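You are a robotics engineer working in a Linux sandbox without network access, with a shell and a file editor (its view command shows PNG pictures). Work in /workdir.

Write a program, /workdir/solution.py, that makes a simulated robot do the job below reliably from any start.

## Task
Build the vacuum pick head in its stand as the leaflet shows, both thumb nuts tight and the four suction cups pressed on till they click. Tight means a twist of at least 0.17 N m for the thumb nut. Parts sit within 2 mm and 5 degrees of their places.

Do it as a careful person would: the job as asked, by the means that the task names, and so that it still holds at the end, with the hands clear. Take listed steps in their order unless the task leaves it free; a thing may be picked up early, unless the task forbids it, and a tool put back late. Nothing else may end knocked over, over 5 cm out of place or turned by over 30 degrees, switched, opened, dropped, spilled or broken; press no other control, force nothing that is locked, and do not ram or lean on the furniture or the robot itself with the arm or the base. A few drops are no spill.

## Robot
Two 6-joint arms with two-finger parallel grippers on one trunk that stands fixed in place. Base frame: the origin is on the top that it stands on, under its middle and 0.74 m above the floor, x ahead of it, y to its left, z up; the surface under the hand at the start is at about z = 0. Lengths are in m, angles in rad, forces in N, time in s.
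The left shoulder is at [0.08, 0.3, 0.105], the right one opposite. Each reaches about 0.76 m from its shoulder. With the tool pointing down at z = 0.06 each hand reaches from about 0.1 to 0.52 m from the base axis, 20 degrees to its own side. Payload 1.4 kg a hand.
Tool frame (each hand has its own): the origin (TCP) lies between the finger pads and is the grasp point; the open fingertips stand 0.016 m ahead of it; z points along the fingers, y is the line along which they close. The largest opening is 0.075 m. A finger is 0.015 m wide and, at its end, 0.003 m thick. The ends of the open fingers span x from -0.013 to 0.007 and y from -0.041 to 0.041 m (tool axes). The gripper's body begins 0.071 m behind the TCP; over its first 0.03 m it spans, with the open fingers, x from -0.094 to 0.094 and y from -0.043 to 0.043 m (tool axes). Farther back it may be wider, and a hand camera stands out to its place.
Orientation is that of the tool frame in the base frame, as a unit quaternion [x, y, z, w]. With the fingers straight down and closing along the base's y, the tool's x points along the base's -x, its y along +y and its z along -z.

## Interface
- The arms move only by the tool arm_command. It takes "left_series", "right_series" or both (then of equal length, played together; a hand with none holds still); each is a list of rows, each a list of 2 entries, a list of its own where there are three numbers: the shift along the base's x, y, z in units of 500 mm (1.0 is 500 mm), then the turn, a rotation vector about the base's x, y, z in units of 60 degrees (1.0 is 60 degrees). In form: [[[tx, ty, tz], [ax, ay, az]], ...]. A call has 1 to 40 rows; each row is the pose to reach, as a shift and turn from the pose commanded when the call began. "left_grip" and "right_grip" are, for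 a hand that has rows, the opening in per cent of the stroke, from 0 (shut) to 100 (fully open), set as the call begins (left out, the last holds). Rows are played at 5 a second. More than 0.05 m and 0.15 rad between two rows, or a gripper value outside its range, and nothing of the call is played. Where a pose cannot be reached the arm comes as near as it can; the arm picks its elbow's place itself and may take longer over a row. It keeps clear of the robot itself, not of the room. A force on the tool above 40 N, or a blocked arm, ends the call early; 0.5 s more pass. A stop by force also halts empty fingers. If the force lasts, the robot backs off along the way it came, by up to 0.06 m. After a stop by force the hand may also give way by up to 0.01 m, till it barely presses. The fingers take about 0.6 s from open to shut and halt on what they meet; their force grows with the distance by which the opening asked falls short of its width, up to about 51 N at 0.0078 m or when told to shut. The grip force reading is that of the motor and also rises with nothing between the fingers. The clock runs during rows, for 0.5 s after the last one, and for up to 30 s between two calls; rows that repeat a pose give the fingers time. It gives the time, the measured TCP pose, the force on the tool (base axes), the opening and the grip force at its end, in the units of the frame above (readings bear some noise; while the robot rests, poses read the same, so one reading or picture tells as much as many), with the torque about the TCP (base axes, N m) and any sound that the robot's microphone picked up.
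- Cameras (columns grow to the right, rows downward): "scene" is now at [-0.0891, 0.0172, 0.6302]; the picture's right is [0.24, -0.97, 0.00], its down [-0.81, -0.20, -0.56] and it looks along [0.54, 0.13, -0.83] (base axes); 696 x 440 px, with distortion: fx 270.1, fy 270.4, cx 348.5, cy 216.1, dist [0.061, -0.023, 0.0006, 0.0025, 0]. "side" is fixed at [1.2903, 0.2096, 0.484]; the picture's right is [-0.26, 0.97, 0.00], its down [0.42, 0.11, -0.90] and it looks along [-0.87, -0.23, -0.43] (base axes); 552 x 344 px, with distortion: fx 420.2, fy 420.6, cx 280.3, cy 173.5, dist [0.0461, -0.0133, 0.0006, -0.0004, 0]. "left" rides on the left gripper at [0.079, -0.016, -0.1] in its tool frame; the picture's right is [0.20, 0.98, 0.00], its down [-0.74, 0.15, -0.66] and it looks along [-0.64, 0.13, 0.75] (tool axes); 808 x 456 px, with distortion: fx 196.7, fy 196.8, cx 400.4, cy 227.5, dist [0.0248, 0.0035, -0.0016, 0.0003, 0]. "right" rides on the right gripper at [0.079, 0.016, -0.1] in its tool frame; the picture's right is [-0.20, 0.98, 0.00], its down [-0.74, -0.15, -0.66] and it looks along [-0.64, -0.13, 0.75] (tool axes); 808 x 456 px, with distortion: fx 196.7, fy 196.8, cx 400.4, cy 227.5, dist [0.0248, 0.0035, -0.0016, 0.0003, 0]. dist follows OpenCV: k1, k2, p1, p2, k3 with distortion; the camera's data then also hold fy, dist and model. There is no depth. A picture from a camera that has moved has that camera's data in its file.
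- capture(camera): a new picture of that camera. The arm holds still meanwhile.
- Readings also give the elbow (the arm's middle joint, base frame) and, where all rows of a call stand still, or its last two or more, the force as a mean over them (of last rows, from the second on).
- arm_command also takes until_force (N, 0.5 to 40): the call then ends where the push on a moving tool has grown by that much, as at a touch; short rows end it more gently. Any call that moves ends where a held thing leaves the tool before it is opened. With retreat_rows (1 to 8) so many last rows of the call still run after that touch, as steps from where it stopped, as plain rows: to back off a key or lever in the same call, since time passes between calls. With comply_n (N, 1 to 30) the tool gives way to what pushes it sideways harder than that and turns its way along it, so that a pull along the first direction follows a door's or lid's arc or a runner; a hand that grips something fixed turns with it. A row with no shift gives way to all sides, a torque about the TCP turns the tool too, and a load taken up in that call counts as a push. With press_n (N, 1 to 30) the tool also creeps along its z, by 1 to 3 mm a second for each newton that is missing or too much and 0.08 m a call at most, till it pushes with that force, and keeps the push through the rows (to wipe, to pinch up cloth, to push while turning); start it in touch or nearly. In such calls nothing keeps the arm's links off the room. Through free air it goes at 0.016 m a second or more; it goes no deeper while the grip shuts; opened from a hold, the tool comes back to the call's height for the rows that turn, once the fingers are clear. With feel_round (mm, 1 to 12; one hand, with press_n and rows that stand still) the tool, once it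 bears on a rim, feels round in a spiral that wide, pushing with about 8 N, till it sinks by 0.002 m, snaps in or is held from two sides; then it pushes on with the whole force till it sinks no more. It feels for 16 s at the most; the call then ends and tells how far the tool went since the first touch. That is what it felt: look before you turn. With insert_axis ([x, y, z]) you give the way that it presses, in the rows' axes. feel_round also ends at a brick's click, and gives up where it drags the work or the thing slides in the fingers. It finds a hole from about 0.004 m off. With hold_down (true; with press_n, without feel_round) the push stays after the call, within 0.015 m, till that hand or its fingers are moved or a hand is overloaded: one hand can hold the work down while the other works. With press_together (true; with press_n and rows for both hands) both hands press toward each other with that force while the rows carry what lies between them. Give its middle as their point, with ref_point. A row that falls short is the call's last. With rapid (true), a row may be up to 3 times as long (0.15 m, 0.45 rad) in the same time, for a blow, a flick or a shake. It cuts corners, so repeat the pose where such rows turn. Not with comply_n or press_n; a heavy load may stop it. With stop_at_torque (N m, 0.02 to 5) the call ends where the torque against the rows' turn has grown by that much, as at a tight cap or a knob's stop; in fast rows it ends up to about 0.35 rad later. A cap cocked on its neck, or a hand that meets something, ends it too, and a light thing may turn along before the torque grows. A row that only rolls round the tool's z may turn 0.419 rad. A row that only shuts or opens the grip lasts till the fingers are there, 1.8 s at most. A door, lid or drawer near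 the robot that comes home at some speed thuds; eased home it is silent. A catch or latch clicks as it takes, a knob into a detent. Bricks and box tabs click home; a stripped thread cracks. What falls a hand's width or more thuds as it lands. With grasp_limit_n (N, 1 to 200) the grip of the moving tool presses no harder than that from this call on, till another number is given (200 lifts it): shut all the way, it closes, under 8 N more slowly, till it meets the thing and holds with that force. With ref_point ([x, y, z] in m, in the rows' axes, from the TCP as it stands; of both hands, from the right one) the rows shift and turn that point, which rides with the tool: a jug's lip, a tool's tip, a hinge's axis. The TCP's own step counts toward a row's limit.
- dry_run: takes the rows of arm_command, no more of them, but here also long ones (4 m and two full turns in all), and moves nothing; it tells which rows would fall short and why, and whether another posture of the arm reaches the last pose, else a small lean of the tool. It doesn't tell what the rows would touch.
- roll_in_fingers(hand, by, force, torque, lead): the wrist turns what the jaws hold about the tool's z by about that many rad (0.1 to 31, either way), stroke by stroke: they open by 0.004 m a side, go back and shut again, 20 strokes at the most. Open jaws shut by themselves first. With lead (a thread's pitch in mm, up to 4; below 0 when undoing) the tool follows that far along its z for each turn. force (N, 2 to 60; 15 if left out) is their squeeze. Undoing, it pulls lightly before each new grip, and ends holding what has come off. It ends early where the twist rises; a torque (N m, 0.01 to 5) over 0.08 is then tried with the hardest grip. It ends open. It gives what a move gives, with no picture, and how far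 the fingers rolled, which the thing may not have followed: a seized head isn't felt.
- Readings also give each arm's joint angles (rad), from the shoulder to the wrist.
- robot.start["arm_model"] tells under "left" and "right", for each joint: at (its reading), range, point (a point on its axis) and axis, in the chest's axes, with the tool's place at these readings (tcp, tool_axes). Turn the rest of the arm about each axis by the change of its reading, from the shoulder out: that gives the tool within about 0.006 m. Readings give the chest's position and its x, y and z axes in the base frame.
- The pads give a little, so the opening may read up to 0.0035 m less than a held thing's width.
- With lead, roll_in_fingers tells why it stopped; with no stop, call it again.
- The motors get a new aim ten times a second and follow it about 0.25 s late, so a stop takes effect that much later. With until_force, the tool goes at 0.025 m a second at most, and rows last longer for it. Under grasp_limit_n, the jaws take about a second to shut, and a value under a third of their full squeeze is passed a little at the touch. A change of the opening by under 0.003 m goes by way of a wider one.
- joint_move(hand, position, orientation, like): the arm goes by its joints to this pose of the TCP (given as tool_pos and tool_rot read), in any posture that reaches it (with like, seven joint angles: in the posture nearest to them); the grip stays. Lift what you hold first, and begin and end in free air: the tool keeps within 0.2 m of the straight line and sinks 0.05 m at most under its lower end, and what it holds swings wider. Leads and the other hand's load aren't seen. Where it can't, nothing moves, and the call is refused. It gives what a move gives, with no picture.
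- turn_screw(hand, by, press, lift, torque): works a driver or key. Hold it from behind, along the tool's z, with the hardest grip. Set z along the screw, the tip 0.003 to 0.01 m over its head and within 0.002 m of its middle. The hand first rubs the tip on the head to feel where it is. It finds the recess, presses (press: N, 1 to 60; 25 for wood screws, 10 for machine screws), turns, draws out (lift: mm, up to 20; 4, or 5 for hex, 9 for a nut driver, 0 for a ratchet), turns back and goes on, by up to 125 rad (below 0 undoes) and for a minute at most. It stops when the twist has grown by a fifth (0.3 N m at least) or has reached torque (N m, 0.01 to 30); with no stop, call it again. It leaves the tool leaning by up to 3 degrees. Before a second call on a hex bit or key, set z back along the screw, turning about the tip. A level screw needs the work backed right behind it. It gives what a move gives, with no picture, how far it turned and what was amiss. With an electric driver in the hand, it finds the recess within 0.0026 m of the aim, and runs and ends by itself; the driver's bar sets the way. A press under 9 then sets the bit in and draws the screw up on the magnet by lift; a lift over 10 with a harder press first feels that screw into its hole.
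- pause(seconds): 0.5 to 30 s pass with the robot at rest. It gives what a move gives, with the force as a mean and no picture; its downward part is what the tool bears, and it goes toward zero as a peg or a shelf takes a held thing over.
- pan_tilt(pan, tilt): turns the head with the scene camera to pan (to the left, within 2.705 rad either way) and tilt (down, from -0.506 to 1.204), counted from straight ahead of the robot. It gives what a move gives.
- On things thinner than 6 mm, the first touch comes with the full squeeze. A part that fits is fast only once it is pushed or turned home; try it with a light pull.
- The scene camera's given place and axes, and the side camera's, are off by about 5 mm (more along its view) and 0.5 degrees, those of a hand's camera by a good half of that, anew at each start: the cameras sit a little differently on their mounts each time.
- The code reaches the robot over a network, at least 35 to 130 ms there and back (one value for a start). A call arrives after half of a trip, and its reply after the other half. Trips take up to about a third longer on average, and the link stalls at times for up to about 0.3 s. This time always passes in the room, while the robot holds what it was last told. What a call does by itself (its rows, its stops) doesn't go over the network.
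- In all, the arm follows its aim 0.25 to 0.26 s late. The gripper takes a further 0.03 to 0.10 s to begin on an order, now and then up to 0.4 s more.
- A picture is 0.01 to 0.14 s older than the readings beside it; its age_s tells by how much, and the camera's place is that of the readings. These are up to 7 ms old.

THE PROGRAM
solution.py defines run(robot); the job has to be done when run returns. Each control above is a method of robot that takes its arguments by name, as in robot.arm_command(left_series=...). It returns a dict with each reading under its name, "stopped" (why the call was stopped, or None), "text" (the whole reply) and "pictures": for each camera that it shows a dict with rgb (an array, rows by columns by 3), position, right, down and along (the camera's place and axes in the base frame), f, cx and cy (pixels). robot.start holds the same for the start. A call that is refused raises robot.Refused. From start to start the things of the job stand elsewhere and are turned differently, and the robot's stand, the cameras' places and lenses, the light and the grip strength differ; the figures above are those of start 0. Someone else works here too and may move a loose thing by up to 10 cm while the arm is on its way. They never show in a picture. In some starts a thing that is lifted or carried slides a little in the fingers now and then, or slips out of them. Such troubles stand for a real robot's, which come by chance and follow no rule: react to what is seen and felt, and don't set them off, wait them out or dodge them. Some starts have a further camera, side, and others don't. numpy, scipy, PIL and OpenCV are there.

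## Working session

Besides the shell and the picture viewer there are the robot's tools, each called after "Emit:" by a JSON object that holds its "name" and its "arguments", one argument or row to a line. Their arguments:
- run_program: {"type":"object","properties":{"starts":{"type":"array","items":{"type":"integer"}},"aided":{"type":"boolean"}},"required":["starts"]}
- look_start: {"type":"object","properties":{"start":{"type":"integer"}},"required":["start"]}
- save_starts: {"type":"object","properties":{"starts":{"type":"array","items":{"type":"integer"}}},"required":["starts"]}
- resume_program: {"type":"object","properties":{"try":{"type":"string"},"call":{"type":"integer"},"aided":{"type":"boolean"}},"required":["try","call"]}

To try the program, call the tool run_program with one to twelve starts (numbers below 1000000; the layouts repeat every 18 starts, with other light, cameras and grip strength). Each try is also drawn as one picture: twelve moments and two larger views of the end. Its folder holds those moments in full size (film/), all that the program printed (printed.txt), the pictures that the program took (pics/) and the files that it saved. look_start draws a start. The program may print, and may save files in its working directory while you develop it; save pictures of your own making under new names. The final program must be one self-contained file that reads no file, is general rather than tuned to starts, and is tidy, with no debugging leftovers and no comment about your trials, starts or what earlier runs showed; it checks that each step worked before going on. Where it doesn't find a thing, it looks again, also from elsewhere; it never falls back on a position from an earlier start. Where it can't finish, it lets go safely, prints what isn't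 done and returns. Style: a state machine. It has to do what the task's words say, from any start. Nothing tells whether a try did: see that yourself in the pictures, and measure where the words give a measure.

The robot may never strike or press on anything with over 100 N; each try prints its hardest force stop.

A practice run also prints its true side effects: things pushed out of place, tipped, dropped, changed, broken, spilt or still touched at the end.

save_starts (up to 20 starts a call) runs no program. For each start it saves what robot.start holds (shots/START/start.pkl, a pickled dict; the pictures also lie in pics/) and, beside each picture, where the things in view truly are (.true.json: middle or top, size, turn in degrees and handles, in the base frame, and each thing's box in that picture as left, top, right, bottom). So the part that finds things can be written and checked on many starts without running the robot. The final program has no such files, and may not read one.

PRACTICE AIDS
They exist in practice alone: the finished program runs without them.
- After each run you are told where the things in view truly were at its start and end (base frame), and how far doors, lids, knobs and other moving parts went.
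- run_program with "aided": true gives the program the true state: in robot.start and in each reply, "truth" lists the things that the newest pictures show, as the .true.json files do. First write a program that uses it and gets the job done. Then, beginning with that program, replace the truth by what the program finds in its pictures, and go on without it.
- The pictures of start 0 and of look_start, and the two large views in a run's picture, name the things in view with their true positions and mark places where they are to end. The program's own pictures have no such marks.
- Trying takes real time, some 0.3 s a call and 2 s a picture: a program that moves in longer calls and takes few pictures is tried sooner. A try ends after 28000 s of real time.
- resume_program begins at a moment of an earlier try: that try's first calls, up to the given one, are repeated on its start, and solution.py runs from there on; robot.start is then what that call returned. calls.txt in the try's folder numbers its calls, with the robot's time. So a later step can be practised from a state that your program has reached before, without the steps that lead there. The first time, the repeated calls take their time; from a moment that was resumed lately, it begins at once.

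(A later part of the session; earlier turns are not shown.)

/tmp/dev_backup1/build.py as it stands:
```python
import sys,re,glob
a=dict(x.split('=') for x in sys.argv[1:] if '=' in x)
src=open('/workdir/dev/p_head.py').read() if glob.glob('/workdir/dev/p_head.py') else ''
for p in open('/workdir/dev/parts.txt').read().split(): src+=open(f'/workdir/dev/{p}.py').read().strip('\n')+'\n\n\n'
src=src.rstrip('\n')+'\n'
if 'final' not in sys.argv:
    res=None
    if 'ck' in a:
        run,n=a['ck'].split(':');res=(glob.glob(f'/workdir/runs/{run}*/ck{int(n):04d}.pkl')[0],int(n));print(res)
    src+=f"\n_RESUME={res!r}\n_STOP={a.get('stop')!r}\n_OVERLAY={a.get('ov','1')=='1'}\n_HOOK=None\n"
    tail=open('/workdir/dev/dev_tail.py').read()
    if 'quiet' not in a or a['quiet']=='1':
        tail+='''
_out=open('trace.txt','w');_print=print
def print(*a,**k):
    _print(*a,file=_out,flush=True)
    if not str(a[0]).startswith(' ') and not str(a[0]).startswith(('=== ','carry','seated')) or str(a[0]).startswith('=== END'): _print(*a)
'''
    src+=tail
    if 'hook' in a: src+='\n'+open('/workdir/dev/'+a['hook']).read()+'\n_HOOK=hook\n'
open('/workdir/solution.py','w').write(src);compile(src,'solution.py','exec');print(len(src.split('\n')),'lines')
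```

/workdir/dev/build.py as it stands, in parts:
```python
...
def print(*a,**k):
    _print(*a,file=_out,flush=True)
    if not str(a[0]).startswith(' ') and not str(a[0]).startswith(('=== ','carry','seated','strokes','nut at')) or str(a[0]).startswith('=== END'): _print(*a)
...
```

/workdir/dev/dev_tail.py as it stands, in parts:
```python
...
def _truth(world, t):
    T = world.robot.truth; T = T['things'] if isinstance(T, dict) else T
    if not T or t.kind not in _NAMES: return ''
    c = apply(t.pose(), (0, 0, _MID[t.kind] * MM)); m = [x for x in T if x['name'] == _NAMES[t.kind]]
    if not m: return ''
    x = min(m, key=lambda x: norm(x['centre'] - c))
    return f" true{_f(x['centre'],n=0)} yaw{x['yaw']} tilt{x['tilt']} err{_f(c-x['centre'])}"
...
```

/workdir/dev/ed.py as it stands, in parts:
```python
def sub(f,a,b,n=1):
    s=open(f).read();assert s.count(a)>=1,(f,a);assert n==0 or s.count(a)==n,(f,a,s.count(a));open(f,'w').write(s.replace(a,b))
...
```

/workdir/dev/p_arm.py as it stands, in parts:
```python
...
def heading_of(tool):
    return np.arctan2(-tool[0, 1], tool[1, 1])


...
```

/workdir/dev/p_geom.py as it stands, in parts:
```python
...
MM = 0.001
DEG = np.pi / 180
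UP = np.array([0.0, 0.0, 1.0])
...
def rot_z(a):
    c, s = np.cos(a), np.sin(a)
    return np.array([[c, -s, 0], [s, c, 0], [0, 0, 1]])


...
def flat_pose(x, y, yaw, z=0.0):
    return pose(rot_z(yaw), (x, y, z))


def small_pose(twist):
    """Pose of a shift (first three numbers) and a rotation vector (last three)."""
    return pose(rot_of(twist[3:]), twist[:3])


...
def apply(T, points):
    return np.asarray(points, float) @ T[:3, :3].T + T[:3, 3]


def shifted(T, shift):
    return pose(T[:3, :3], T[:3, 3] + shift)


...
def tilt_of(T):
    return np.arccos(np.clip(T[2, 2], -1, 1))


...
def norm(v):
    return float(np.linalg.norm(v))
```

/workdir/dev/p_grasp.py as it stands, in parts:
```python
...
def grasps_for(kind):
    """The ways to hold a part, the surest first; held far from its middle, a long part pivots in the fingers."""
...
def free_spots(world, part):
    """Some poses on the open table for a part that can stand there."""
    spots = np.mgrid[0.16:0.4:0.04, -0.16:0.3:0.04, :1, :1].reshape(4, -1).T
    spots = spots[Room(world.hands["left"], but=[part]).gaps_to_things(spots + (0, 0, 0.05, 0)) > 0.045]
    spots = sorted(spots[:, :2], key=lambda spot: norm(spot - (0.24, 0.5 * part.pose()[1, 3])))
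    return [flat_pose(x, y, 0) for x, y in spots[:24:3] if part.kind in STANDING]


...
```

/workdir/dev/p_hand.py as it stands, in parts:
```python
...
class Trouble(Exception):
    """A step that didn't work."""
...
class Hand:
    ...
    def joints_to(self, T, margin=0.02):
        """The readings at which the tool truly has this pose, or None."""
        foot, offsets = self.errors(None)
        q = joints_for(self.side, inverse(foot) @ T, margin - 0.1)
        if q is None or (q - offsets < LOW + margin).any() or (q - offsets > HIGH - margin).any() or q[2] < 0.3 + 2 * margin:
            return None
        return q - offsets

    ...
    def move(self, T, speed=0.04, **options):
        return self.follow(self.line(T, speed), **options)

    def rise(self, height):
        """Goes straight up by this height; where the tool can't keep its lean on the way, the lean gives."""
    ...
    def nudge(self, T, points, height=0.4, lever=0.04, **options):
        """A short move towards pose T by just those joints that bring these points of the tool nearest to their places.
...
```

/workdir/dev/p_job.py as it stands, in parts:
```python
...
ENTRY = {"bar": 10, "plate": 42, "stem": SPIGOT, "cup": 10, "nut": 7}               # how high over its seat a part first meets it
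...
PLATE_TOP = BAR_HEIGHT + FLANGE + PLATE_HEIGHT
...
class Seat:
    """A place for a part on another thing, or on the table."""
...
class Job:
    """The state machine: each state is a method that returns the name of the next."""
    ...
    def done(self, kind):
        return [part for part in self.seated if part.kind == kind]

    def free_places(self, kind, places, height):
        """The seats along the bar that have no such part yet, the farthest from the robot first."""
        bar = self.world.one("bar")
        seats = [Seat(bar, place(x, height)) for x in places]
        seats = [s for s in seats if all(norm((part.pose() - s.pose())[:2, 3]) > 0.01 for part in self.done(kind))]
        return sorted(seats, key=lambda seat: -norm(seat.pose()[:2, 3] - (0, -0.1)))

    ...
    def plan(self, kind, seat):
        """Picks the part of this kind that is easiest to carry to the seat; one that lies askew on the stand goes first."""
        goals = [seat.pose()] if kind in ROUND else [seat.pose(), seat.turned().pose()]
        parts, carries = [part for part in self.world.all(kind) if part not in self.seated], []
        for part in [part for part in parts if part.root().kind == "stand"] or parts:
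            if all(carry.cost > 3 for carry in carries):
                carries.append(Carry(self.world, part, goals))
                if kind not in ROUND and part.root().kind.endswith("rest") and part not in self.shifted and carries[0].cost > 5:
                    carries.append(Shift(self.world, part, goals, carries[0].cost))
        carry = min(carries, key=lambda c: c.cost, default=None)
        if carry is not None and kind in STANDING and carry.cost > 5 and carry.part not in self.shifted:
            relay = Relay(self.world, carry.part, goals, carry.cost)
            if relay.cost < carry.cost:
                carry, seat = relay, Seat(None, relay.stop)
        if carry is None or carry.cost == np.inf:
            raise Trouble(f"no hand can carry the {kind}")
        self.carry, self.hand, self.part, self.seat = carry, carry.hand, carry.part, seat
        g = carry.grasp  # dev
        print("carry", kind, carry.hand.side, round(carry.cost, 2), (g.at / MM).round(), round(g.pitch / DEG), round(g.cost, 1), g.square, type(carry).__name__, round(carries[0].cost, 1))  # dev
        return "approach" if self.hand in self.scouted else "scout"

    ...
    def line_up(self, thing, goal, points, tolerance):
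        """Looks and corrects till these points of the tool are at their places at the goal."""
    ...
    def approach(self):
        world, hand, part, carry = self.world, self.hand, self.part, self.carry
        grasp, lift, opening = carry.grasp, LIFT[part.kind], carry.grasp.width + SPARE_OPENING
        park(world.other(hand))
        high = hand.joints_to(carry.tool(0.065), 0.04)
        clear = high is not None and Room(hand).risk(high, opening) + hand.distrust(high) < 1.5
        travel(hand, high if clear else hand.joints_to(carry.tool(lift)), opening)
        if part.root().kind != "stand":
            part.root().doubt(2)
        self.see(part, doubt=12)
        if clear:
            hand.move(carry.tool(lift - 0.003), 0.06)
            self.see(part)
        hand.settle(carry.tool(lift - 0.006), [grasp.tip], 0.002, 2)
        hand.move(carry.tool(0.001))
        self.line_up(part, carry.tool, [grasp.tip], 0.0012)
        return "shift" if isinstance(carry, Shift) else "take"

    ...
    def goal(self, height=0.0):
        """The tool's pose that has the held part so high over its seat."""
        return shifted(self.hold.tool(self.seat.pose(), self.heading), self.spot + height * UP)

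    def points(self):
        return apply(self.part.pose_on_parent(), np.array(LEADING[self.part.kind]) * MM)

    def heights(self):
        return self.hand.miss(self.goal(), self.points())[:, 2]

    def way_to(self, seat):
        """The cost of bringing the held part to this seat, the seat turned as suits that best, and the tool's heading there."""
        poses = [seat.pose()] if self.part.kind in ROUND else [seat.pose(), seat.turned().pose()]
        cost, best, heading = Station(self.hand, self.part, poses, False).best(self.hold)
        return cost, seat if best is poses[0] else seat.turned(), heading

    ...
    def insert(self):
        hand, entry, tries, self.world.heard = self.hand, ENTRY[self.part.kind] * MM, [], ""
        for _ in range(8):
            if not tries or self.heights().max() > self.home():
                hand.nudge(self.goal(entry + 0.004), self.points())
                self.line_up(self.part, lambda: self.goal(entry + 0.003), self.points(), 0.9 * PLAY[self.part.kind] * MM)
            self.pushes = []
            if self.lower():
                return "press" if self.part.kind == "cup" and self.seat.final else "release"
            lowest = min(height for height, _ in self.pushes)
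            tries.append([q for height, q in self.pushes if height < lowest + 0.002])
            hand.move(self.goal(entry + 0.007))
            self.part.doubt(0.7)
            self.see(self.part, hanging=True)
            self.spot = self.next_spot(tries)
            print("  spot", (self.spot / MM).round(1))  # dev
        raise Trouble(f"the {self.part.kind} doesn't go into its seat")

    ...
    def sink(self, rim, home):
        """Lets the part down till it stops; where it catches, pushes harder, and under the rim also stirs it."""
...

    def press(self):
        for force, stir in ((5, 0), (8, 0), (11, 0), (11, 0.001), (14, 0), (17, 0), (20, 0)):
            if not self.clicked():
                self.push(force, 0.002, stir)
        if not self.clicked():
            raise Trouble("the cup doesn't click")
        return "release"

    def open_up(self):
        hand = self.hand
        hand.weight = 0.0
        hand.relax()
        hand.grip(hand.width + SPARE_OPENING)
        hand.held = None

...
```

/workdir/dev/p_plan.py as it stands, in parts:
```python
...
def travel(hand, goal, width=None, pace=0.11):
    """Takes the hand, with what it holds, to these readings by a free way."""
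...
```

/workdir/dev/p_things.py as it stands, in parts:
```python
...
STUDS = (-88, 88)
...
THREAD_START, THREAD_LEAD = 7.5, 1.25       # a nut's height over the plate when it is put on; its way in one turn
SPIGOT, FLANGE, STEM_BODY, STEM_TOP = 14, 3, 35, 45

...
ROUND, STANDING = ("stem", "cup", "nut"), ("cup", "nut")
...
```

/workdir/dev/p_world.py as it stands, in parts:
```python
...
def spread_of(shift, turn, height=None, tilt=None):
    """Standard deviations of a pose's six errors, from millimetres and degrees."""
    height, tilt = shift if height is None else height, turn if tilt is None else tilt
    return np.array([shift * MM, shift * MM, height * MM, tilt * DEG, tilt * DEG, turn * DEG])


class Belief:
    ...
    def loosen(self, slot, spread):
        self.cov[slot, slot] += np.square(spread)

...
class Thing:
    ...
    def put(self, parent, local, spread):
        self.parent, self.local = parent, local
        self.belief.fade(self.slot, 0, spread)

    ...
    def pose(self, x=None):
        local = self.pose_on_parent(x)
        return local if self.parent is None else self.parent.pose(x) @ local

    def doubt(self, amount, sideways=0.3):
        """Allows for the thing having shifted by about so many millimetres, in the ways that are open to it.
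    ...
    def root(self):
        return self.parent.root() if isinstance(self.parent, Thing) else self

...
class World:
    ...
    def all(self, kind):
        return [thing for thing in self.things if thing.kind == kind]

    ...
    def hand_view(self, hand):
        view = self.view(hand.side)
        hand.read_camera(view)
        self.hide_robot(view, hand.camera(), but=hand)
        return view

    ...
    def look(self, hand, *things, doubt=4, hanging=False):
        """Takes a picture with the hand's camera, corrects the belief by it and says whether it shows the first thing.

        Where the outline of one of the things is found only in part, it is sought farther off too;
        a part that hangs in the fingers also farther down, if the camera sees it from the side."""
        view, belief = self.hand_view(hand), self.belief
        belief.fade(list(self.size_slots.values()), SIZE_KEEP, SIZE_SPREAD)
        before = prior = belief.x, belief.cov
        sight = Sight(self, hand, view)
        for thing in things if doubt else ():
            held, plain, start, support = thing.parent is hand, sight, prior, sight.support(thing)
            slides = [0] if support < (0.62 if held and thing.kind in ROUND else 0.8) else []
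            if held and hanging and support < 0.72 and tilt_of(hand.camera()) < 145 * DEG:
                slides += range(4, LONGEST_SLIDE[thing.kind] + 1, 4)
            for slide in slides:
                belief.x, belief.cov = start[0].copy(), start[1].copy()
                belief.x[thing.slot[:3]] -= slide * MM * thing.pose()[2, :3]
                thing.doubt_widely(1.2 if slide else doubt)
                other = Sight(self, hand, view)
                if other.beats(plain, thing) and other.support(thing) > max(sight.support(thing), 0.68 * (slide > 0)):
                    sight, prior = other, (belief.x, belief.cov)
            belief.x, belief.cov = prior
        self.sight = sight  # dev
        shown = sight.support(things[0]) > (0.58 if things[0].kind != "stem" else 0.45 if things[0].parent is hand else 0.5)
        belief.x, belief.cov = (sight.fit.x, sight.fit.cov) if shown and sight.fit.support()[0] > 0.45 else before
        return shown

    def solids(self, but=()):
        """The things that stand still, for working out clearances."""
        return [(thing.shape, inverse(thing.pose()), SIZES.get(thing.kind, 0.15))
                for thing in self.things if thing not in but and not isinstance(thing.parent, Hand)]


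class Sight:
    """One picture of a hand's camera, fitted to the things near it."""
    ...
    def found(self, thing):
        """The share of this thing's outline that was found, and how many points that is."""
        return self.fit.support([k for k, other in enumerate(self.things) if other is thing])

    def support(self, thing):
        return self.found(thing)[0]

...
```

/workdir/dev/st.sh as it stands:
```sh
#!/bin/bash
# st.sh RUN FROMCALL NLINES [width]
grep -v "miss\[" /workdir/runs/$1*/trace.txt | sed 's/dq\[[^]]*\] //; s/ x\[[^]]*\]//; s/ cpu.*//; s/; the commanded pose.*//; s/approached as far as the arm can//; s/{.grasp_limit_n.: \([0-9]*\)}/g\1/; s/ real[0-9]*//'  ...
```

```bash
cd /workdir/dev && python3 - <<'E'
from ed import *
sub('p_job.py','''        self.carry, self.hand, self.part, self.seat = carry, carry.hand, carry.part, seat
''','''        self.carry, self.hand, self.part, self.seat, self.world.heard = carry, carry.hand, carry.part, seat, ""
''')
sub('p_job.py','''        hand, entry, tries, self.world.heard = self.hand, ENTRY[self.part.kind] * MM, [], ""
''','''        hand, entry, tries = self.hand, ENTRY[self.part.kind] * MM, []
''')
sub('p_world.py','''        shown = sight.support(things[0]) > (0.58 if things[0].kind != "stem" else 0.45 if things[0].parent is hand else 0.5)
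''','''        first = things[0]
        shown = sight.support(first) > (0.45 if first.kind in ROUND and first.parent is hand else 0.5 if first.kind == "stem" else 0.58)
''')
sub('p_world.py','''    def solids(self, but=()):''','''    def finds_tipped(self, hand, nut):
        """Says whether a picture shows that a nut thought to stand has tipped onto its head's rim, and notes which way."""
        view, belief, sights = self.hand_view(hand), self.belief, []
        before = belief.x, belief.cov
        for way in [np.zeros(3)] + [rot_z(angle * DEG)[:, 0] for angle in range(0, 360, 30)]:
            belief.x, belief.cov = before[0].copy(), before[1].copy()
            belief.x[nut.slot] += np.r_[(5.5 * norm(way) * UP - 6 * way) * MM, TIPPED * np.cross(UP, way)]
            belief.loosen(nut.slot, spread_of(8, 0, 0, 5 * norm(way)))
            sights.append(Sight(self, hand, view))
        best = max(sights, key=lambda sight: sight.support(nut) * sight.found(nut)[1] ** 0.25)
        print("  lies", [tuple(np.round(s.found(nut), 2).tolist()) for s in sights])  # dev
        tipped = best.support(nut) > max(0.68, sights[0].support(nut) + 0.08)
        belief.x, belief.cov = (best.fit.x, best.fit.cov) if tipped else before
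        return tipped

    def solids(self, but=()):''')
sub('p_things.py','''SPIGOT, FLANGE,''','''TIPPED = 48 * DEG                           # the lean of a nut that rests on its head's rim
SPIGOT, FLANGE,''')
sub('p_job.py','''        if part.root().kind != "stand":
            part.root().doubt(2)
''','''        if self.troubles and part.kind == "nut" and part.parent is None and tilt_of(part.pose()) < TIPPED / 2:
            if world.finds_tipped(hand, part):
                return "choose"
        if part.root().kind != "stand":
            part.root().doubt(2)
''')
sub('p_job.py','''    def press(self):''','''    def leeway(self, reach=0.006, lift=0.0):
        """How far the part goes when it is moved lightly to and fro."""
        hand, here, ends = self.hand, shifted(self.hand.pose(), lift * UP), []
        for side in (1, -1, 0):
            hand.move(shifted(here, side * reach * here[:3, 1]), learn=False)
            ends.append(apply(hand.pose(), self.points())[0] @ here[:3, 1])
        return ends[0] - ends[1]

    def press(self):''')
E
cat > h_wig.py <<'E'
def hook(job, state):
    rng = np.random.default_rng(int(abs(job.world.reply['left_tool_pos'][0] * 1e4 + job.world.reply['right_tool_pos'][1] * 7e4)))
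    want = rng.choice([-25, -20, -15, 10]) * DEG
    g0 = grasps_for('nut'); saved = [(g, g.cost) for g in g0]
    for g in g0: g.cost += 3 * abs(g.pitch - want) - 1.5 * abs(g.pitch - 10 * DEG)
    g0.sort(key=lambda g: g.cost)
    choose0, insert0 = Job.choose, Job.insert
    def choose(self):
        if not self.done('bar'): return choose0(self)
        if self.done('nut'): return None
        self.hand = None
        if getattr(self, 'only', None): self.world.things = [t for t in self.world.things]; all0 = self.world.all
        seat = self.free_places("nut", STUDS, PLATE_TOP + THREAD_START)[-1]
        if not hasattr(self, 'only'): return self.plan("nut", seat)
        others = [n for n in self.world.all('nut') if n is not self.only]; self.seated += others
        try: return self.plan("nut", seat)
        finally: self.seated = [p for p in self.seated if p not in others]
    def insert(self):
        if hasattr(self, 'only') or not self.seat.final: return insert0(self)
        hand, entry = self.hand, 0.007
        for k, off in enumerate([(0, 0), (0, 3.5), (0, 0), (3.5, 0), (0, 0), (-2.5, -2.5)]):
            self.spot = rot_z(heading_of(hand.pose())) @ np.r_[off, 0] * MM
            with suppress(Trouble):
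                hand.nudge(self.goal(entry + 0.004), self.points())
                self.line_up(self.part, lambda: self.goal(entry + 0.003), self.points(), 0.001)
                self.pushes = []; self.sink(0.004, 0.003); self.part.doubt(0.5); self.world.look(hand, self.part)
                a = _truth(self.world, self.part); h = self.heights()[0]
                l0 = self.leeway(0.006, 0.0); self.world.look(hand, self.part); b = _truth(self.world, self.part)
                print(f' WIG pitch {self.carry.grasp.pitch/DEG:.0f} off {off} h {h/MM:.1f} {a} lee {l0/MM:.1f} h {self.heights()[0]/MM:.1f} {b}')
            hand.move(self.goal(entry + 0.009)); self.part.doubt(0.7); self.world.look(hand, self.part, hanging=True)
        for g, c in saved: g.cost = c
        g0.sort(key=lambda g: g.cost)
        self.only = self.part; self.spot = np.zeros(3)
        for a in rng.permutation(np.arange(0, 360, 20)):
            way = rot_z(a * DEG)[:, 0]; lie = small_pose(np.r_[(5.5 * UP - 6 * way) * MM, 44 * DEG * np.cross(UP, way)])
            ways = [self.way_to(Seat(None, s @ lie)) for s in free_spots(self.world, self.part)[:3]]
            cost, seat, heading = min(ways, key=lambda w: w[0])
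            if cost < 6: break
        print(' DROP', a, cost); self.seat, self.heading = seat, heading
        travel(hand, hand.joints_to(self.goal(0.025))); hand.move(self.goal(0.004)); self.open_up(); hand.rise(0.03)
        self.part.put(None, flat_pose(*apply(seat.pose(), (0, 0, 0.008))[:2], 0), spread_of(4, 0, 0, 0))
        raise Trouble('dropped on purpose')
    Job.choose, Job.insert = choose, insert
    return state
E
python3 build.py hook=h_wig.py; cat mock.py
```

```text
2441 lines
# a kinematic stand-in for the robot: finds Python errors and planning failures without the simulator
exec(open('/workdir/dev/lib.py').read());exec(open('/workdir/dev/fake.py').read())
import traceback
VERB='-v' in sys.argv
_p=print
def print(*a,**k):
    if VERB or not str(a[0]).startswith((' ','seated','nut at','carry','strokes')): _p(*a,**k)
    elif a[0]=='carry': _p(f'{a[1][:2]}{a[2][0]}{a[3]:.1f}p{a[5]}'+(f'{a[4]}'.replace('.','').replace('  ',' ')+'*'*(not a[7]) +(f'SHIFT(was {a[9]})' if a[8]=='Shift' else '') if a[1] in('bar','plate') else 'RELAY'*(a[8]=='Relay')),end=' ')
    elif a[0]=='strokes': _p(f'T{a[1][0]}p{a[2]}:{a[3]-a[4]}^{JOB.strokes.lift*1000:.0f}w{JOB.strokes.opening*1000:.0f}',end=' ')
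ROWS=[0,0]
def send(self,aims,width=None,**o):
    ROWS[0]+=len(aims)+3
    w=self.world;w.reply={'text':'snap','stopped':None};w.heard='snap'*(STATE[0]=='press')
    if width is not None: self.width=width if width>0 else (JOB.carry.grasp.width if STATE[0]=='take' else JOB.carry.pinch.width if STATE[0]=='shift' else .023)
    self.aim=aims[-1];return True
def follow(self,path,hold=2,learn=True,effort=None,width=None,**o):
    self.send(list(path)+[path[-1]]*hold,width)
    if STATE[0] in('insert','press'):
        old=self.q;self.q=path[-1];d=JOB.heights().min()
        if d<0: self.q=self.joints_to(shifted(self.pose(),-d*UP),0)
    elif 'stop_at_torque' in o and JOB.clearance()<1e-5: return False
    elif effort is None or STATE[0]=='shift': self.q=path[-1]
    return True
def look(self,*a,**k): ROWS[1]+=1;return True
Job.recover=lambda s:None;Hand.send=send;Hand.follow=follow;World.look=look;Hand.take_command=lambda s:None
for s in [int(a) for a in sys.argv[1:] if a!='-v']:
    w=fake_world(s);w.robot.Refused=KeyError;JOB=Job.__new__(Job);r=FakeRobot();r.start=start(s);Job.__init__(JOB,r);JOB.world=w;t=time.time();ROWS[:]=0,0
    for h in w.hands.values(): h.q=PARKED[h.side].copy();h.aim=h.q
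    STATE=['choose'];_p(s,end=': ')
    try:
        while STATE[0]: last=STATE[0];STATE[0]=JOB.step(STATE[0])
    except Exception: traceback.print_exc()
    _p('END',last,f'cpu{time.time()-t:.0f} move{ROWS[0]/5:.0f} looks{ROWS[1]}',flush=True)
```

Emit:
{"name": "run_program", "arguments": {
  "starts": [182,187,189,194,193,183,185,188],
  "aided": true
}}

```text
start 182: the program ran to its end; ended at 176 s after 136 calls; force stops 0; side effects: head bar is still touched; picture: runs/031_start182/film.png
truly, at the start (base frame, m): vacuum bar middle [0.7, 0.446, 0.045], turned -152.0 degrees; keeper plate middle [0.6, 0.55, 0.018], turned -97.0 degrees; cup stem middle [0.368, 0.058, 0.036], turned -120.0 degrees; cup stem middle [0.343, 0.014, 0.036], turned -120.0 degrees; cup stem middle [0.318, -0.029, 0.036], turned -120.0 degrees; cup stem middle [0.293, -0.072, 0.036], turned -120.0 degrees; suction cup middle [0.31, 0.102, 0.021], turned -137.0 degrees; suction cup middle [0.274, 0.067, 0.021], turned -137.0 degrees; suction cup middle [0.237, 0.033, 0.021], turned -137.0 degrees; suction cup middle [0.201, -0.001, 0.021], turned -137.0 degrees; thumb nut middle [0.122, 0.228, 0.008], turned -36.0 degrees; thumb nut middle [0.137, -0.027, 0.008], turned -67.0 degrees; peg board middle [0.255, 0.05, 0.008], turned -137.0 degrees; stem block middle [0.331, -0.007, 0.01], turned -120.0 degrees; plate rest middle [0.6, 0.55, 0.007], turned -97.0 degrees; bar rest middle [0.7, 0.446, 0.017], turned -152.0 degrees
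truly, at the end (base frame, m): vacuum bar middle [0.397, 0.263, 0.07], turned -134.0 degrees; keeper plate middle [0.6, 0.55, 0.018], turned -97.0 degrees; cup stem middle [0.368, 0.058, 0.036], turned -120.0 degrees; cup stem middle [0.343, 0.014, 0.036], turned -120.0 degrees; cup stem middle [0.318, -0.029, 0.036], turned -120.0 degrees; cup stem middle [0.293, -0.072, 0.036], turned -120.0 degrees; suction cup middle [0.31, 0.102, 0.021], turned -137.0 degrees; suction cup middle [0.274, 0.067, 0.021], turned -137.0 degrees; suction cup middle [0.237, 0.033, 0.021], turned -137.0 degrees; suction cup middle [0.201, -0.001, 0.021], turned -137.0 degrees; thumb nut middle [0.122, 0.228, 0.008], turned -36.0 degrees; thumb nut middle [0.137, -0.027, 0.008], turned -67.0 degrees; peg board middle [0.255, 0.05, 0.008], turned -137.0 degrees; stem block middle [0.331, -0.007, 0.01], turned -120.0 degrees; leaflet middle [0.636, 0.003, 0.133], turned -135.0 degrees; plate rest middle [0.6, 0.55, 0.007], turned -97.0 degrees
Traceback (most recent call last):
  File "solution.py", line 2384, in run
    state = job.step(state) if hasattr(job, 'step') else getattr(job, state)()
            ~~~~~~~~^^^^^^^
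  File "solution.py", line 1722, in step
    return getattr(self, state)()
           ~~~~~~~~~~~~~~~~~~~~^^
  File "solution.py", line 2431, in insert
    cost, seat, heading = min(ways, key=lambda w: w[0])
                          ~~~^^^^^^^^^^^^^^^^^^^^^^^^^^
ValueError: min() iterable argument is empty

start 187: the program ran to its end; ended at 169 s after 140 calls; force stops 0; side effects: head bar is still touched; picture: runs/031_start187/film.png
truly, at the start (base frame, m): vacuum bar middle [0.623, 0.506, 0.045], turned -111.0 degrees; keeper plate middle [0.513, 0.629, 0.018], turned -154.0 degrees; cup stem middle [0.269, 0.042, 0.036], turned -151.0 degrees; cup stem middle [0.225, 0.018, 0.036], turned -151.0 degrees; cup stem middle [0.181, -0.006, 0.036], turned -151.0 degrees; cup stem middle [0.137, -0.03, 0.036], turned -151.0 degrees; suction cup middle [0.19, 0.16, 0.021], turned -138.0 degrees; suction cup middle [0.153, 0.126, 0.021], turned -138.0 degrees; suction cup middle [0.116, 0.093, 0.021], turned -138.0 degrees; suction cup middle [0.079, 0.059, 0.021], turned -138.0 degrees; thumb nut middle [0.094, 0.189, 0.008], turned -72.0 degrees; thumb nut middle [-0.013, 0.222, 0.008], turned -52.0 degrees; leaflet middle [0.453, 0.014, 0.133], turned -135.0 degrees; stem block middle [0.203, 0.006, 0.01], turned -151.0 degrees; bar rest middle [0.623, 0.506, 0.017], turned -111.0 degrees; peg board middle [0.135, 0.109, 0.008], turned -138.0 degrees
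truly, at the end (base frame, m): vacuum bar middle [0.326, 0.332, 0.072], turned -135.0 degrees; keeper plate middle [0.513, 0.629, 0.018], turned -154.0 degrees; cup stem middle [0.269, 0.042, 0.036], turned -151.0 degrees; cup stem middle [0.225, 0.018, 0.036], turned -151.0 degrees; cup stem middle [0.181, -0.006, 0.036], turned -151.0 degrees; cup stem middle [0.137, -0.03, 0.036], turned -151.0 degrees; suction cup middle [0.19, 0.16, 0.021], turned -138.0 degrees; suction cup middle [0.153, 0.126, 0.021], turned -138.0 degrees; suction cup middle [0.116, 0.093, 0.021], turned -138.0 degrees; suction cup middle [0.079, 0.059, 0.021], turned -138.0 degrees; thumb nut middle [0.094, 0.189, 0.008], turned -72.0 degrees; thumb nut middle [-0.013, 0.222, 0.008], turned -52.0 degrees; peg board middle [0.135, 0.109, 0.008], turned -138.0 degrees; leaflet middle [0.453, 0.014, 0.133], turned -135.0 degrees; stem block middle [0.203, 0.006, 0.01], turned -151.0 degrees; bar rest middle [0.623, 0.506, 0.017], turned -111.0 degrees
Traceback (most recent call last):
  File "solution.py", line 2384, in run
    state = job.step(state) if hasattr(job, 'step') else getattr(job, state)()
            ~~~~~~~~^^^^^^^
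  File "solution.py", line 1722, in step
    return getattr(self, state)()
           ~~~~~~~~~~~~~~~~~~~~^^
  File "solution.py", line 2431, in insert
    cost, seat, heading = min(ways, key=lambda w: w[0])
                          ~~~^^^^^^^^^^^^^^^^^^^^^^^^^^
ValueError: min() iterable argument is empty

start 189: the program ran to its end; ended at 160 s after 121 calls; force stops 0; side effects: head bar is still touched; picture: runs/031_start189/film.png
truly, at the start (base frame, m): vacuum bar middle [0.377, 0.284, 0.045], turned -91.0 degrees; keeper plate middle [0.233, 0.31, 0.018], turned -93.0 degrees; cup stem middle [0.298, -0.146, 0.036], turned -81.0 degrees; cup stem middle [0.306, -0.196, 0.036], turned -81.0 degrees; cup stem middle [0.315, -0.245, 0.036], turned -81.0 degrees; cup stem middle [0.323, -0.294, 0.036], turned -81.0 degrees; suction cup middle [0.23, -0.203, 0.021], turned -101.0 degrees; suction cup middle [0.221, -0.252, 0.021], turned -101.0 degrees; suction cup middle [0.211, -0.301, 0.021], turned -101.0 degrees; suction cup middle [0.202, -0.35, 0.021], turned -101.0 degrees; thumb nut middle [0.136, -0.106, 0.008], turned 31.0 degrees; thumb nut middle [0.03, -0.183, 0.008], turned 2.0 degrees; bar rest middle [0.377, 0.284, 0.017], turned -91.0 degrees; stem block middle [0.31, -0.22, 0.01], turned -81.0 degrees; plate rest middle [0.233, 0.31, 0.007], turned -93.0 degrees; peg board middle [0.216, -0.277, 0.008], turned -101.0 degrees
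truly, at the end (base frame, m): vacuum bar middle [0.193, 0.074, 0.072], turned 90.0 degrees; keeper plate middle [0.233, 0.31, 0.018], turned -93.0 degrees; cup stem middle [0.298, -0.146, 0.036], turned -81.0 degrees; cup stem middle [0.306, -0.196, 0.036], turned -81.0 degrees; cup stem middle [0.315, -0.245, 0.036], turned -81.0 degrees; cup stem middle [0.323, -0.294, 0.036], turned -81.0 degrees; suction cup middle [0.23, -0.203, 0.021], turned -101.0 degrees; suction cup middle [0.221, -0.252, 0.021], turned -101.0 degrees; suction cup middle [0.211, -0.301, 0.021], turned -101.0 degrees; suction cup middle [0.202, -0.35, 0.021], turned -101.0 degrees; thumb nut middle [0.136, -0.106, 0.008], turned 31.0 degrees; thumb nut middle [0.03, -0.183, 0.008], turned 2.0 degrees; peg board middle [0.216, -0.277, 0.008], turned -101.0 degrees; stem block middle [0.31, -0.22, 0.01], turned -81.0 degrees; plate rest middle [0.233, 0.31, 0.007], turned -93.0 degrees; bar rest middle [0.377, 0.284, 0.017], turned -91.0 degrees
Traceback (most recent call last):
  File "solution.py", line 2384, in run
    state = job.step(state) if hasattr(job, 'step') else getattr(job, state)()
            ~~~~~~~~^^^^^^^
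  File "solution.py", line 1722, in step
    return getattr(self, state)()
           ~~~~~~~~~~~~~~~~~~~~^^
  File "solution.py", line 2431, in insert
    cost, seat, heading = min(ways, key=lambda w: w[0])
                          ~~~^^^^^^^^^^^^^^^^^^^^^^^^^^
ValueError: min() iterable argument is empty

start 194: the program ran to its end; ended at 147 s after 122 calls; force stops 0; side effects: head bar is still touched; picture: runs/031_start194/film.png
truly, at the start (base frame, m): vacuum bar middle [0.347, 0.26, 0.045], turned -65.0 degrees; keeper plate middle [0.162, 0.366, 0.018], turned -96.0 degrees; cup stem middle [0.345, -0.126, 0.036], turned -74.0 degrees; cup stem middle [0.359, -0.174, 0.036], turned -74.0 degrees; cup stem middle [0.373, -0.222, 0.036], turned -74.0 degrees; cup stem middle [0.387, -0.27, 0.036], turned -74.0 degrees; suction cup middle [0.264, -0.13, 0.021], turned -96.0 degrees; suction cup middle [0.259, -0.179, 0.021], turned -96.0 degrees; suction cup middle [0.255, -0.229, 0.021], turned -96.0 degrees; suction cup middle [0.25, -0.279, 0.021], turned -96.0 degrees; thumb nut middle [0.085, -0.177, 0.008], turned 4.0 degrees; thumb nut middle [0.169, -0.29, 0.008], turned 1.0 degrees; bar rest middle [0.347, 0.26, 0.017], turned -65.0 degrees; stem block middle [0.366, -0.198, 0.01], turned -74.0 degrees; peg board middle [0.257, -0.204, 0.008], turned -96.0 degrees; plate rest middle [0.162, 0.366, 0.007], turned -96.0 degrees
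truly, at the end (base frame, m): vacuum bar middle [0.192, 0.073, 0.069], turned -90.0 degrees; keeper plate middle [0.162, 0.366, 0.018], turned -96.0 degrees; cup stem middle [0.345, -0.126, 0.036], turned -74.0 degrees; cup stem middle [0.359, -0.174, 0.036], turned -74.0 degrees; cup stem middle [0.373, -0.222, 0.036], turned -74.0 degrees; cup stem middle [0.387, -0.27, 0.036], turned -74.0 degrees; suction cup middle [0.264, -0.13, 0.021], turned -96.0 degrees; suction cup middle [0.259, -0.179, 0.021], turned -96.0 degrees; suction cup middle [0.255, -0.229, 0.021], turned -96.0 degrees; suction cup middle [0.25, -0.279, 0.021], turned -96.0 degrees; thumb nut middle [0.085, -0.177, 0.008], turned 4.0 degrees; thumb nut middle [0.169, -0.29, 0.008], turned 1.0 degrees; peg board middle [0.257, -0.204, 0.008], turned -96.0 degrees; bar rest middle [0.347, 0.26, 0.017], turned -65.0 degrees; stem block middle [0.366, -0.198, 0.01], turned -74.0 degrees; plate rest middle [0.162, 0.366, 0.007], turned -96.0 degrees
Traceback (most recent call last):
  File "solution.py", line 2384, in run
    state = job.step(state) if hasattr(job, 'step') else getattr(job, state)()
            ~~~~~~~~^^^^^^^
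  File "solution.py", line 1722, in step
    return getattr(self, state)()
           ~~~~~~~~~~~~~~~~~~~~^^
  File "solution.py", line 2431, in insert
    cost, seat, heading = min(ways, key=lambda w: w[0])
                          ~~~^^^^^^^^^^^^^^^^^^^^^^^^^^
ValueError: min() iterable argument is empty

start 193: the program ran to its end; ended at 163 s after 130 calls; force stops 0; side effects: head bar is still touched; picture: runs/031_start193/film.png
truly, at the start (base frame, m): vacuum bar middle [0.364, 0.275, 0.045], turned -92.0 degrees; keeper plate middle [0.203, 0.397, 0.018], turned -77.0 degrees; cup stem middle [0.344, -0.183, 0.036], turned -104.0 degrees; cup stem middle [0.332, -0.231, 0.036], turned -104.0 degrees; cup stem middle [0.319, -0.28, 0.036], turned -104.0 degrees; cup stem middle [0.307, -0.328, 0.036], turned -104.0 degrees; suction cup middle [0.232, -0.136, 0.021], turned -94.0 degrees; suction cup middle [0.228, -0.185, 0.021], turned -94.0 degrees; suction cup middle [0.224, -0.235, 0.021], turned -94.0 degrees; suction cup middle [0.22, -0.285, 0.021], turned -94.0 degrees; thumb nut middle [0.097, -0.138, 0.008], turned 13.0 degrees; thumb nut middle [0.031, -0.143, 0.008], turned 9.0 degrees; bar rest middle [0.364, 0.275, 0.017], turned -92.0 degrees; stem block middle [0.325, -0.255, 0.01], turned -104.0 degrees; peg board middle [0.226, -0.21, 0.008], turned -94.0 degrees; plate rest middle [0.203, 0.397, 0.007], turned -77.0 degrees
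truly, at the end (base frame, m): vacuum bar middle [0.194, 0.073, 0.071], turned 90.0 degrees; keeper plate middle [0.203, 0.397, 0.018], turned -77.0 degrees; cup stem middle [0.344, -0.183, 0.036], turned -104.0 degrees; cup stem middle [0.332, -0.231, 0.036], turned -104.0 degrees; cup stem middle [0.319, -0.28, 0.036], turned -104.0 degrees; cup stem middle [0.307, -0.328, 0.036], turned -104.0 degrees; suction cup middle [0.232, -0.136, 0.021], turned -94.0 degrees; suction cup middle [0.228, -0.185, 0.021], turned -94.0 degrees; suction cup middle [0.224, -0.235, 0.021], turned -94.0 degrees; suction cup middle [0.22, -0.285, 0.021], turned -94.0 degrees; thumb nut middle [0.097, -0.138, 0.008], turned 13.0 degrees; thumb nut middle [0.031, -0.143, 0.008], turned 9.0 degrees; peg board middle [0.226, -0.21, 0.008], turned -94.0 degrees; stem block middle [0.325, -0.255, 0.01], turned -104.0 degrees; bar rest middle [0.364, 0.275, 0.017], turned -92.0 degrees; plate rest middle [0.203, 0.397, 0.007], turned -77.0 degrees
Traceback (most recent call last):
  File "solution.py", line 2384, in run
    state = job.step(state) if hasattr(job, 'step') else getattr(job, state)()
            ~~~~~~~~^^^^^^^
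  File "solution.py", line 1722, in step
    return getattr(self, state)()
           ~~~~~~~~~~~~~~~~~~~~^^
  File "solution.py", line 2431, in insert
    cost, seat, heading = min(ways, key=lambda w: w[0])
                          ~~~^^^^^^^^^^^^^^^^^^^^^^^^^^
ValueError: min() iterable argument is empty

start 183: the program ran to its end; ended at 169 s after 142 calls; force stops 0; side effects: head bar is still touched; picture: runs/031_start183/film.png
truly, at the start (base frame, m): vacuum bar middle [0.654, 0.398, 0.045], turned -149.0 degrees; keeper plate middle [0.521, 0.525, 0.018], turned -113.0 degrees; cup stem middle [0.388, 0.082, 0.036], turned -118.0 degrees; cup stem middle [0.365, 0.038, 0.036], turned -118.0 degrees; cup stem middle [0.341, -0.006, 0.036], turned -118.0 degrees; cup stem middle [0.318, -0.051, 0.036], turned -118.0 degrees; suction cup middle [0.27, 0.085, 0.021], turned -141.0 degrees; suction cup middle [0.231, 0.053, 0.021], turned -141.0 degrees; suction cup middle [0.193, 0.021, 0.021], turned -141.0 degrees; suction cup middle [0.154, -0.01, 0.021], turned -141.0 degrees; thumb nut middle [0.13, 0.152, 0.008], turned -64.0 degrees; thumb nut middle [0.048, 0.134, 0.008], turned -30.0 degrees; plate rest middle [0.521, 0.525, 0.007], turned -113.0 degrees; bar rest middle [0.654, 0.398, 0.017], turned -149.0 degrees; stem block middle [0.353, 0.016, 0.01], turned -118.0 degrees; leaflet middle [0.639, 0.064, 0.133], turned -135.0 degrees
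truly, at the end (base frame, m): vacuum bar middle [0.398, 0.262, 0.071], turned -134.0 degrees; keeper plate middle [0.521, 0.525, 0.018], turned -113.0 degrees; cup stem middle [0.388, 0.082, 0.036], turned -118.0 degrees; cup stem middle [0.365, 0.038, 0.036], turned -118.0 degrees; cup stem middle [0.341, -0.006, 0.036], turned -118.0 degrees; cup stem middle [0.318, -0.051, 0.036], turned -118.0 degrees; suction cup middle [0.27, 0.085, 0.021], turned -141.0 degrees; suction cup middle [0.231, 0.053, 0.021], turned -141.0 degrees; suction cup middle [0.193, 0.021, 0.021], turned -141.0 degrees; suction cup middle [0.154, -0.01, 0.021], turned -141.0 degrees; thumb nut middle [0.13, 0.152, 0.008], turned -64.0 degrees; thumb nut middle [0.048, 0.134, 0.008], turned -30.0 degrees; stem block middle [0.353, 0.016, 0.01], turned -118.0 degrees; peg board middle [0.212, 0.037, 0.008], turned -141.0 degrees; leaflet middle [0.639, 0.064, 0.133], turned -135.0 degrees; bar rest middle [0.654, 0.398, 0.017], turned -149.0 degrees
Traceback (most recent call last):
  File "solution.py", line 2384, in run
    state = job.step(state) if hasattr(job, 'step') else getattr(job, state)()
            ~~~~~~~~^^^^^^^
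  File "solution.py", line 1722, in step
    return getattr(self, state)()
           ~~~~~~~~~~~~~~~~~~~~^^
  File "solution.py", line 2431, in insert
    cost, seat, heading = min(ways, key=lambda w: w[0])
                          ~~~^^^^^^^^^^^^^^^^^^^^^^^^^^
ValueError: min() iterable argument is empty

start 185: the program ran to its end; ended at 183 s after 142 calls; force stops 0; side effects: head bar is still touched; picture: runs/031_start185/film.png
truly, at the start (base frame, m): vacuum bar middle [0.67, 0.365, 0.045], turned -158.0 degrees; keeper plate middle [0.51, 0.501, 0.018], turned -118.0 degrees; cup stem middle [0.394, 0.047, 0.036], turned -146.0 degrees; cup stem middle [0.353, 0.019, 0.036], turned -146.0 degrees; cup stem middle [0.311, -0.009, 0.036], turned -146.0 degrees; cup stem middle [0.27, -0.037, 0.036], turned -146.0 degrees; suction cup middle [0.279, 0.111, 0.021], turned -142.0 degrees; suction cup middle [0.239, 0.08, 0.021], turned -142.0 degrees; suction cup middle [0.2, 0.049, 0.021], turned -142.0 degrees; suction cup middle [0.161, 0.018, 0.021], turned -142.0 degrees; thumb nut middle [0.174, 0.108, 0.008], turned -33.0 degrees; thumb nut middle [0.083, 0.059, 0.008], turned -43.0 degrees; plate rest middle [0.51, 0.501, 0.007], turned -118.0 degrees; bar rest middle [0.67, 0.365, 0.017], turned -158.0 degrees; peg board middle [0.22, 0.065, 0.008], turned -142.0 degrees; stem block middle [0.332, 0.005, 0.01], turned -146.0 degrees
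truly, at the end (base frame, m): vacuum bar middle [0.399, 0.264, 0.067], turned -135.0 degrees; keeper plate middle [0.51, 0.501, 0.018], turned -118.0 degrees; cup stem middle [0.394, 0.047, 0.036], turned -146.0 degrees; cup stem middle [0.353, 0.019, 0.036], turned -146.0 degrees; cup stem middle [0.311, -0.009, 0.036], turned -146.0 degrees; cup stem middle [0.27, -0.037, 0.036], turned -146.0 degrees; suction cup middle [0.279, 0.111, 0.021], turned -142.0 degrees; suction cup middle [0.239, 0.08, 0.021], turned -142.0 degrees; suction cup middle [0.2, 0.049, 0.021], turned -142.0 degrees; suction cup middle [0.161, 0.018, 0.021], turned -142.0 degrees; thumb nut middle [0.174, 0.108, 0.008], turned -33.0 degrees; thumb nut middle [0.083, 0.059, 0.008], turned -43.0 degrees; stem block middle [0.332, 0.005, 0.01], turned -146.0 degrees; peg board middle [0.22, 0.065, 0.008], turned -142.0 degrees; plate rest middle [0.51, 0.501, 0.007], turned -118.0 degrees; bar rest middle [0.67, 0.365, 0.017], turned -158.0 degrees
Traceback (most recent call last):
  File "solution.py", line 2384, in run
    state = job.step(state) if hasattr(job, 'step') else getattr(job, state)()
            ~~~~~~~~^^^^^^^
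  File "solution.py", line 1722, in step
    return getattr(self, state)()
           ~~~~~~~~~~~~~~~~~~~~^^
  File "solution.py", line 2431, in insert
    cost, seat, heading = min(ways, key=lambda w: w[0])
                          ~~~^^^^^^^^^^^^^^^^^^^^^^^^^^
ValueError: min() iterable argument is empty

start 188: the program ran to its end; ended at 180 s after 145 calls; force stops 0; side effects: head bar is still touched; picture: runs/031_start188/film.png
truly, at the start (base frame, m): vacuum bar middle [0.711, 0.381, 0.045], turned -130.0 degrees; keeper plate middle [0.507, 0.508, 0.018], turned -162.0 degrees; cup stem middle [0.42, 0.094, 0.036], turned -137.0 degrees; cup stem middle [0.383, 0.06, 0.036], turned -137.0 degrees; cup stem middle [0.346, 0.026, 0.036], turned -137.0 degrees; cup stem middle [0.31, -0.008, 0.036], turned -137.0 degrees; suction cup middle [0.279, 0.064, 0.021], turned -150.0 degrees; suction cup middle [0.235, 0.039, 0.021], turned -150.0 degrees; suction cup middle [0.192, 0.014, 0.021], turned -150.0 degrees; suction cup middle [0.149, -0.011, 0.021], turned -150.0 degrees; thumb nut middle [0.163, 0.203, 0.008], turned -60.0 degrees; thumb nut middle [0.113, 0.066, 0.008], turned -11.0 degrees; plate rest middle [0.507, 0.508, 0.007], turned -162.0 degrees; stem block middle [0.365, 0.043, 0.01], turned -137.0 degrees; bar rest middle [0.711, 0.381, 0.017], turned -130.0 degrees; peg board middle [0.214, 0.026, 0.008], turned -150.0 degrees
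truly, at the end (base frame, m): vacuum bar middle [0.398, 0.264, 0.069], turned -135.0 degrees; keeper plate middle [0.507, 0.508, 0.018], turned -162.0 degrees; cup stem middle [0.42, 0.094, 0.036], turned -137.0 degrees; cup stem middle [0.383, 0.06, 0.036], turned -137.0 degrees; cup stem middle [0.346, 0.026, 0.036], turned -137.0 degrees; cup stem middle [0.31, -0.008, 0.036], turned -137.0 degrees; suction cup middle [0.279, 0.064, 0.021], turned -150.0 degrees; suction cup middle [0.235, 0.039, 0.021], turned -150.0 degrees; suction cup middle [0.192, 0.014, 0.021], turned -150.0 degrees; suction cup middle [0.149, -0.011, 0.021], turned -150.0 degrees; thumb nut middle [0.163, 0.203, 0.008], turned -60.0 degrees; thumb nut middle [0.113, 0.066, 0.008], turned -11.0 degrees; stem block middle [0.365, 0.043, 0.01], turned -137.0 degrees; peg board middle [0.214, 0.026, 0.008], turned -150.0 degrees; plate rest middle [0.507, 0.508, 0.007], turned -162.0 degrees; leaflet middle [0.585, -0.008, 0.133], turned -142.0 degrees
take: stopped in row 10 (left hand): the arm was blocked; the commanded pose is now the measured one
Traceback (most recent call last):
  File "solution.py", line 2384, in run
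    state = job.step(state) if hasattr(job, 'step') else getattr(job, state)()
            ~~~~~~~~^^^^^^^
  File "solution.py", line 1722, in step
    return getattr(self, state)()
           ~~~~~~~~~~~~~~~~~~~~^^
  File "solution.py", line 2431, in insert
    cost, seat, heading = min(ways, key=lambda w: w[0])
                          ~~~^^^^^^^^^^^^^^^^^^^^^^^^^^
ValueError: min() iterable argument is empty
```

```bash
cd /workdir/dev && sed -i "s/if hasattr(self, 'only') or not self.seat.final: return insert0(self)/if hasattr(self, 'only') or not self.seat.final or self.part.kind != 'nut': return insert0(self)/" h_wig.py && python3 build.py hook=h_wig.py && cat lib.py | head -30 && sed -e "s/^    STATE=\['choose'\]/    _truth=lambda *a:'';exec(open('h_wig.py').read());w.reply=r.start;hook(JOB,0);Job.recover=lambda s:'choose';World.finds_tipped=lambda *a:False;STATE=['choose']/" mock.py > /tmp/mock2.py && OMP_NUM_THREADS=1 python3 /tmp/mock2.py 9 -v | grep -v push | tail -22; ./st.sh 031_start188 20 22
```

```text
2441 lines
import sys,os,glob,pickle,json,time
sys.path.insert(0,'/workdir/dev')
from util import load_pic,montage,crop
PARTS=[l.strip() for l in open('/workdir/dev/parts.txt') if l.strip()]
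for _p in PARTS:
    exec(compile(open(f'/workdir/dev/{_p}.py').read(),f'/workdir/dev/{_p}.py','exec'))
np.set_printoptions(precision=4,suppress=True,linewidth=200)
def truth(s):
    T={}
    for f in glob.glob(f'/workdir/shots/{s}/pics/*.true.json'):
        for t in json.load(open(f))['things']: T[(t['name'],tuple(t['centre']))]=t
    return list(T.values())
def start(s): return pickle.load(open(f'/workdir/shots/{s}/start.pkl','rb'))
def load_ck(run,n):
    import ckpt;ckpt.G.update(globals());ckpt.G['_robot']=None
    return ckpt.load(glob.glob(f'/workdir/runs/{run}*/ck{n:04d}.pkl')[0])
9: carry bar left 1.23 [0. 0. 5.] 10 0.0 True Carry 1.2
carry bar left 1.23 [0. 0. 5.] 10 0.0 True Carry 1.2
  depth [ 0.1 -0. ]
seated bar [0. 0. 0. 0. 0. 0.]
carry nut right 1.96 [0. 0. 6.] -25 0.0 True Carry 2.0
carry nut right 1.96 [0. 0. 6.] -25 0.0 True Carry 2.0
 WIG pitch -25 off (0, 0) h -0.0  lee 12.0 h -0.0 
 WIG pitch -25 off (0, 3.5) h -0.0  lee 12.0 h -0.0 
 WIG pitch -25 off (0, 0) h -0.0  lee 12.0 h -0.0 
 WIG pitch -25 off (3.5, 0) h -0.0  lee 12.0 h -0.0 
 WIG pitch -25 off (0, 0) h -0.0  lee 12.0 h -0.0 
 WIG pitch -25 off (-2.5, -2.5) h -0.0  lee 12.0 h -0.0 
 DROP 240 0.7482670059115575
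insert: dropped on purpose
carry nut right 1.6 [0. 0. 6.] 10 0.0 True Carry 1.6
  depth [0.]
seated nut [0. 0. 0. 0. 0. 0.]
END choose cpu2 move195 looks56
  #20 LOOK l True sup0.84 z3.3 jump[0.3 0.4 -0.2][-0.0 0.0 -0.1] ba0.7 ba0.9
      sees bar s0.85 at[696.7 376.9 34.0] up[0.0 0.0] yaw50.5 true[712 380 45] yaw-130.0 tilt0 err[-15.3 -3.1 0.0]
  #21 arm_command !! stopped in row 10 (left hand): the arm was blocked
take: stopped in row 10 (left hand): the arm was blocked
=== recover #21 t47
  #23 t50 l n5 p[651.3 355.5 93.6] lag[2 -40 -48 -52 2 4] F[-6 -0 -9] w41.6
  #24 LOOK l True sup0.90 z3.3 jump[0.0 0.1 -2.2][-0.4 0.2 0.2] ba1.0 ba0.9
      held bar s0.90 at[668.3 371.9 72.1] up[5.0 0.9] yaw51.1 true[683 377 80] yaw-129.0 tilt5 err[-13.8 -4.9 3.1]
=== bring #24 t50
  #25 t55 l n24 p[367.5 242.7 124.3] lag[11 -42 -5 -96 -29 -0] F[6 1 -2] w41.4
  #26 LOOK l True sup0.86 z3.9 jump[-1.1 3.2 -0.5][0.1 -0.3 -0.1] st0.9 ba0.8
      held bar s0.75 at[389.7 252.6 104.3] up[3.5 -3.5] yaw22.2 true[408 250 114] yaw-159.0 tilt5 err[-17.6 1.9 1.2]
  #27 t58 l n9 p[361.6 250.3 103.5] lag[6 -33 -13 -105 11 16] F[6 1 -2] w41.4
  #28 LOOK l True sup0.84 z7.0 jump[-0.6 0.9 -0.6][-0.0 0.1 0.0] st0.9 ba0.8
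      held bar s0.80 at[382.0 264.7 84.1] up[0.3 0.3] yaw44.4 true[400 263 95] yaw-136.0 tilt1 err[-18.0 1.8 0.1]
  #29 t60 l n5 p[360.2 253.8 79.1] lag[-1 -10 -10 -106 12 16] F[-0 0 -1] w41.4
  #30 LOOK l True sup0.83 z2.8 jump[1.0 0.5 1.0][-0.0 -0.2 0.0] st0.9 ba0.8
      held bar s0.83 at[382.1 268.3 61.6] up[0.1 -0.0] yaw45.2 true[400 266 72] yaw-135.0 tilt0 err[-17.9 2.3 0.6]
=== insert #30 t60
  #31 t62 l n5 p[361.6 253.2 75.2] lag[1 -9 -14 -99 -6 15] F[-2 0 -2] w41.4
      nudge[0.0 0.7 5.7 -0.1 0.9 5.5] -> [-0.1 -0.3 1.4 0.3 -0.7 -0.7] [-0.1 0.9 -0.2]
  #32 LOOK l True sup0.82 z2.0 jump[0.3 -0.0 0.3][-0.1 -0.1 -0.1] st0.8 ba0.8
```

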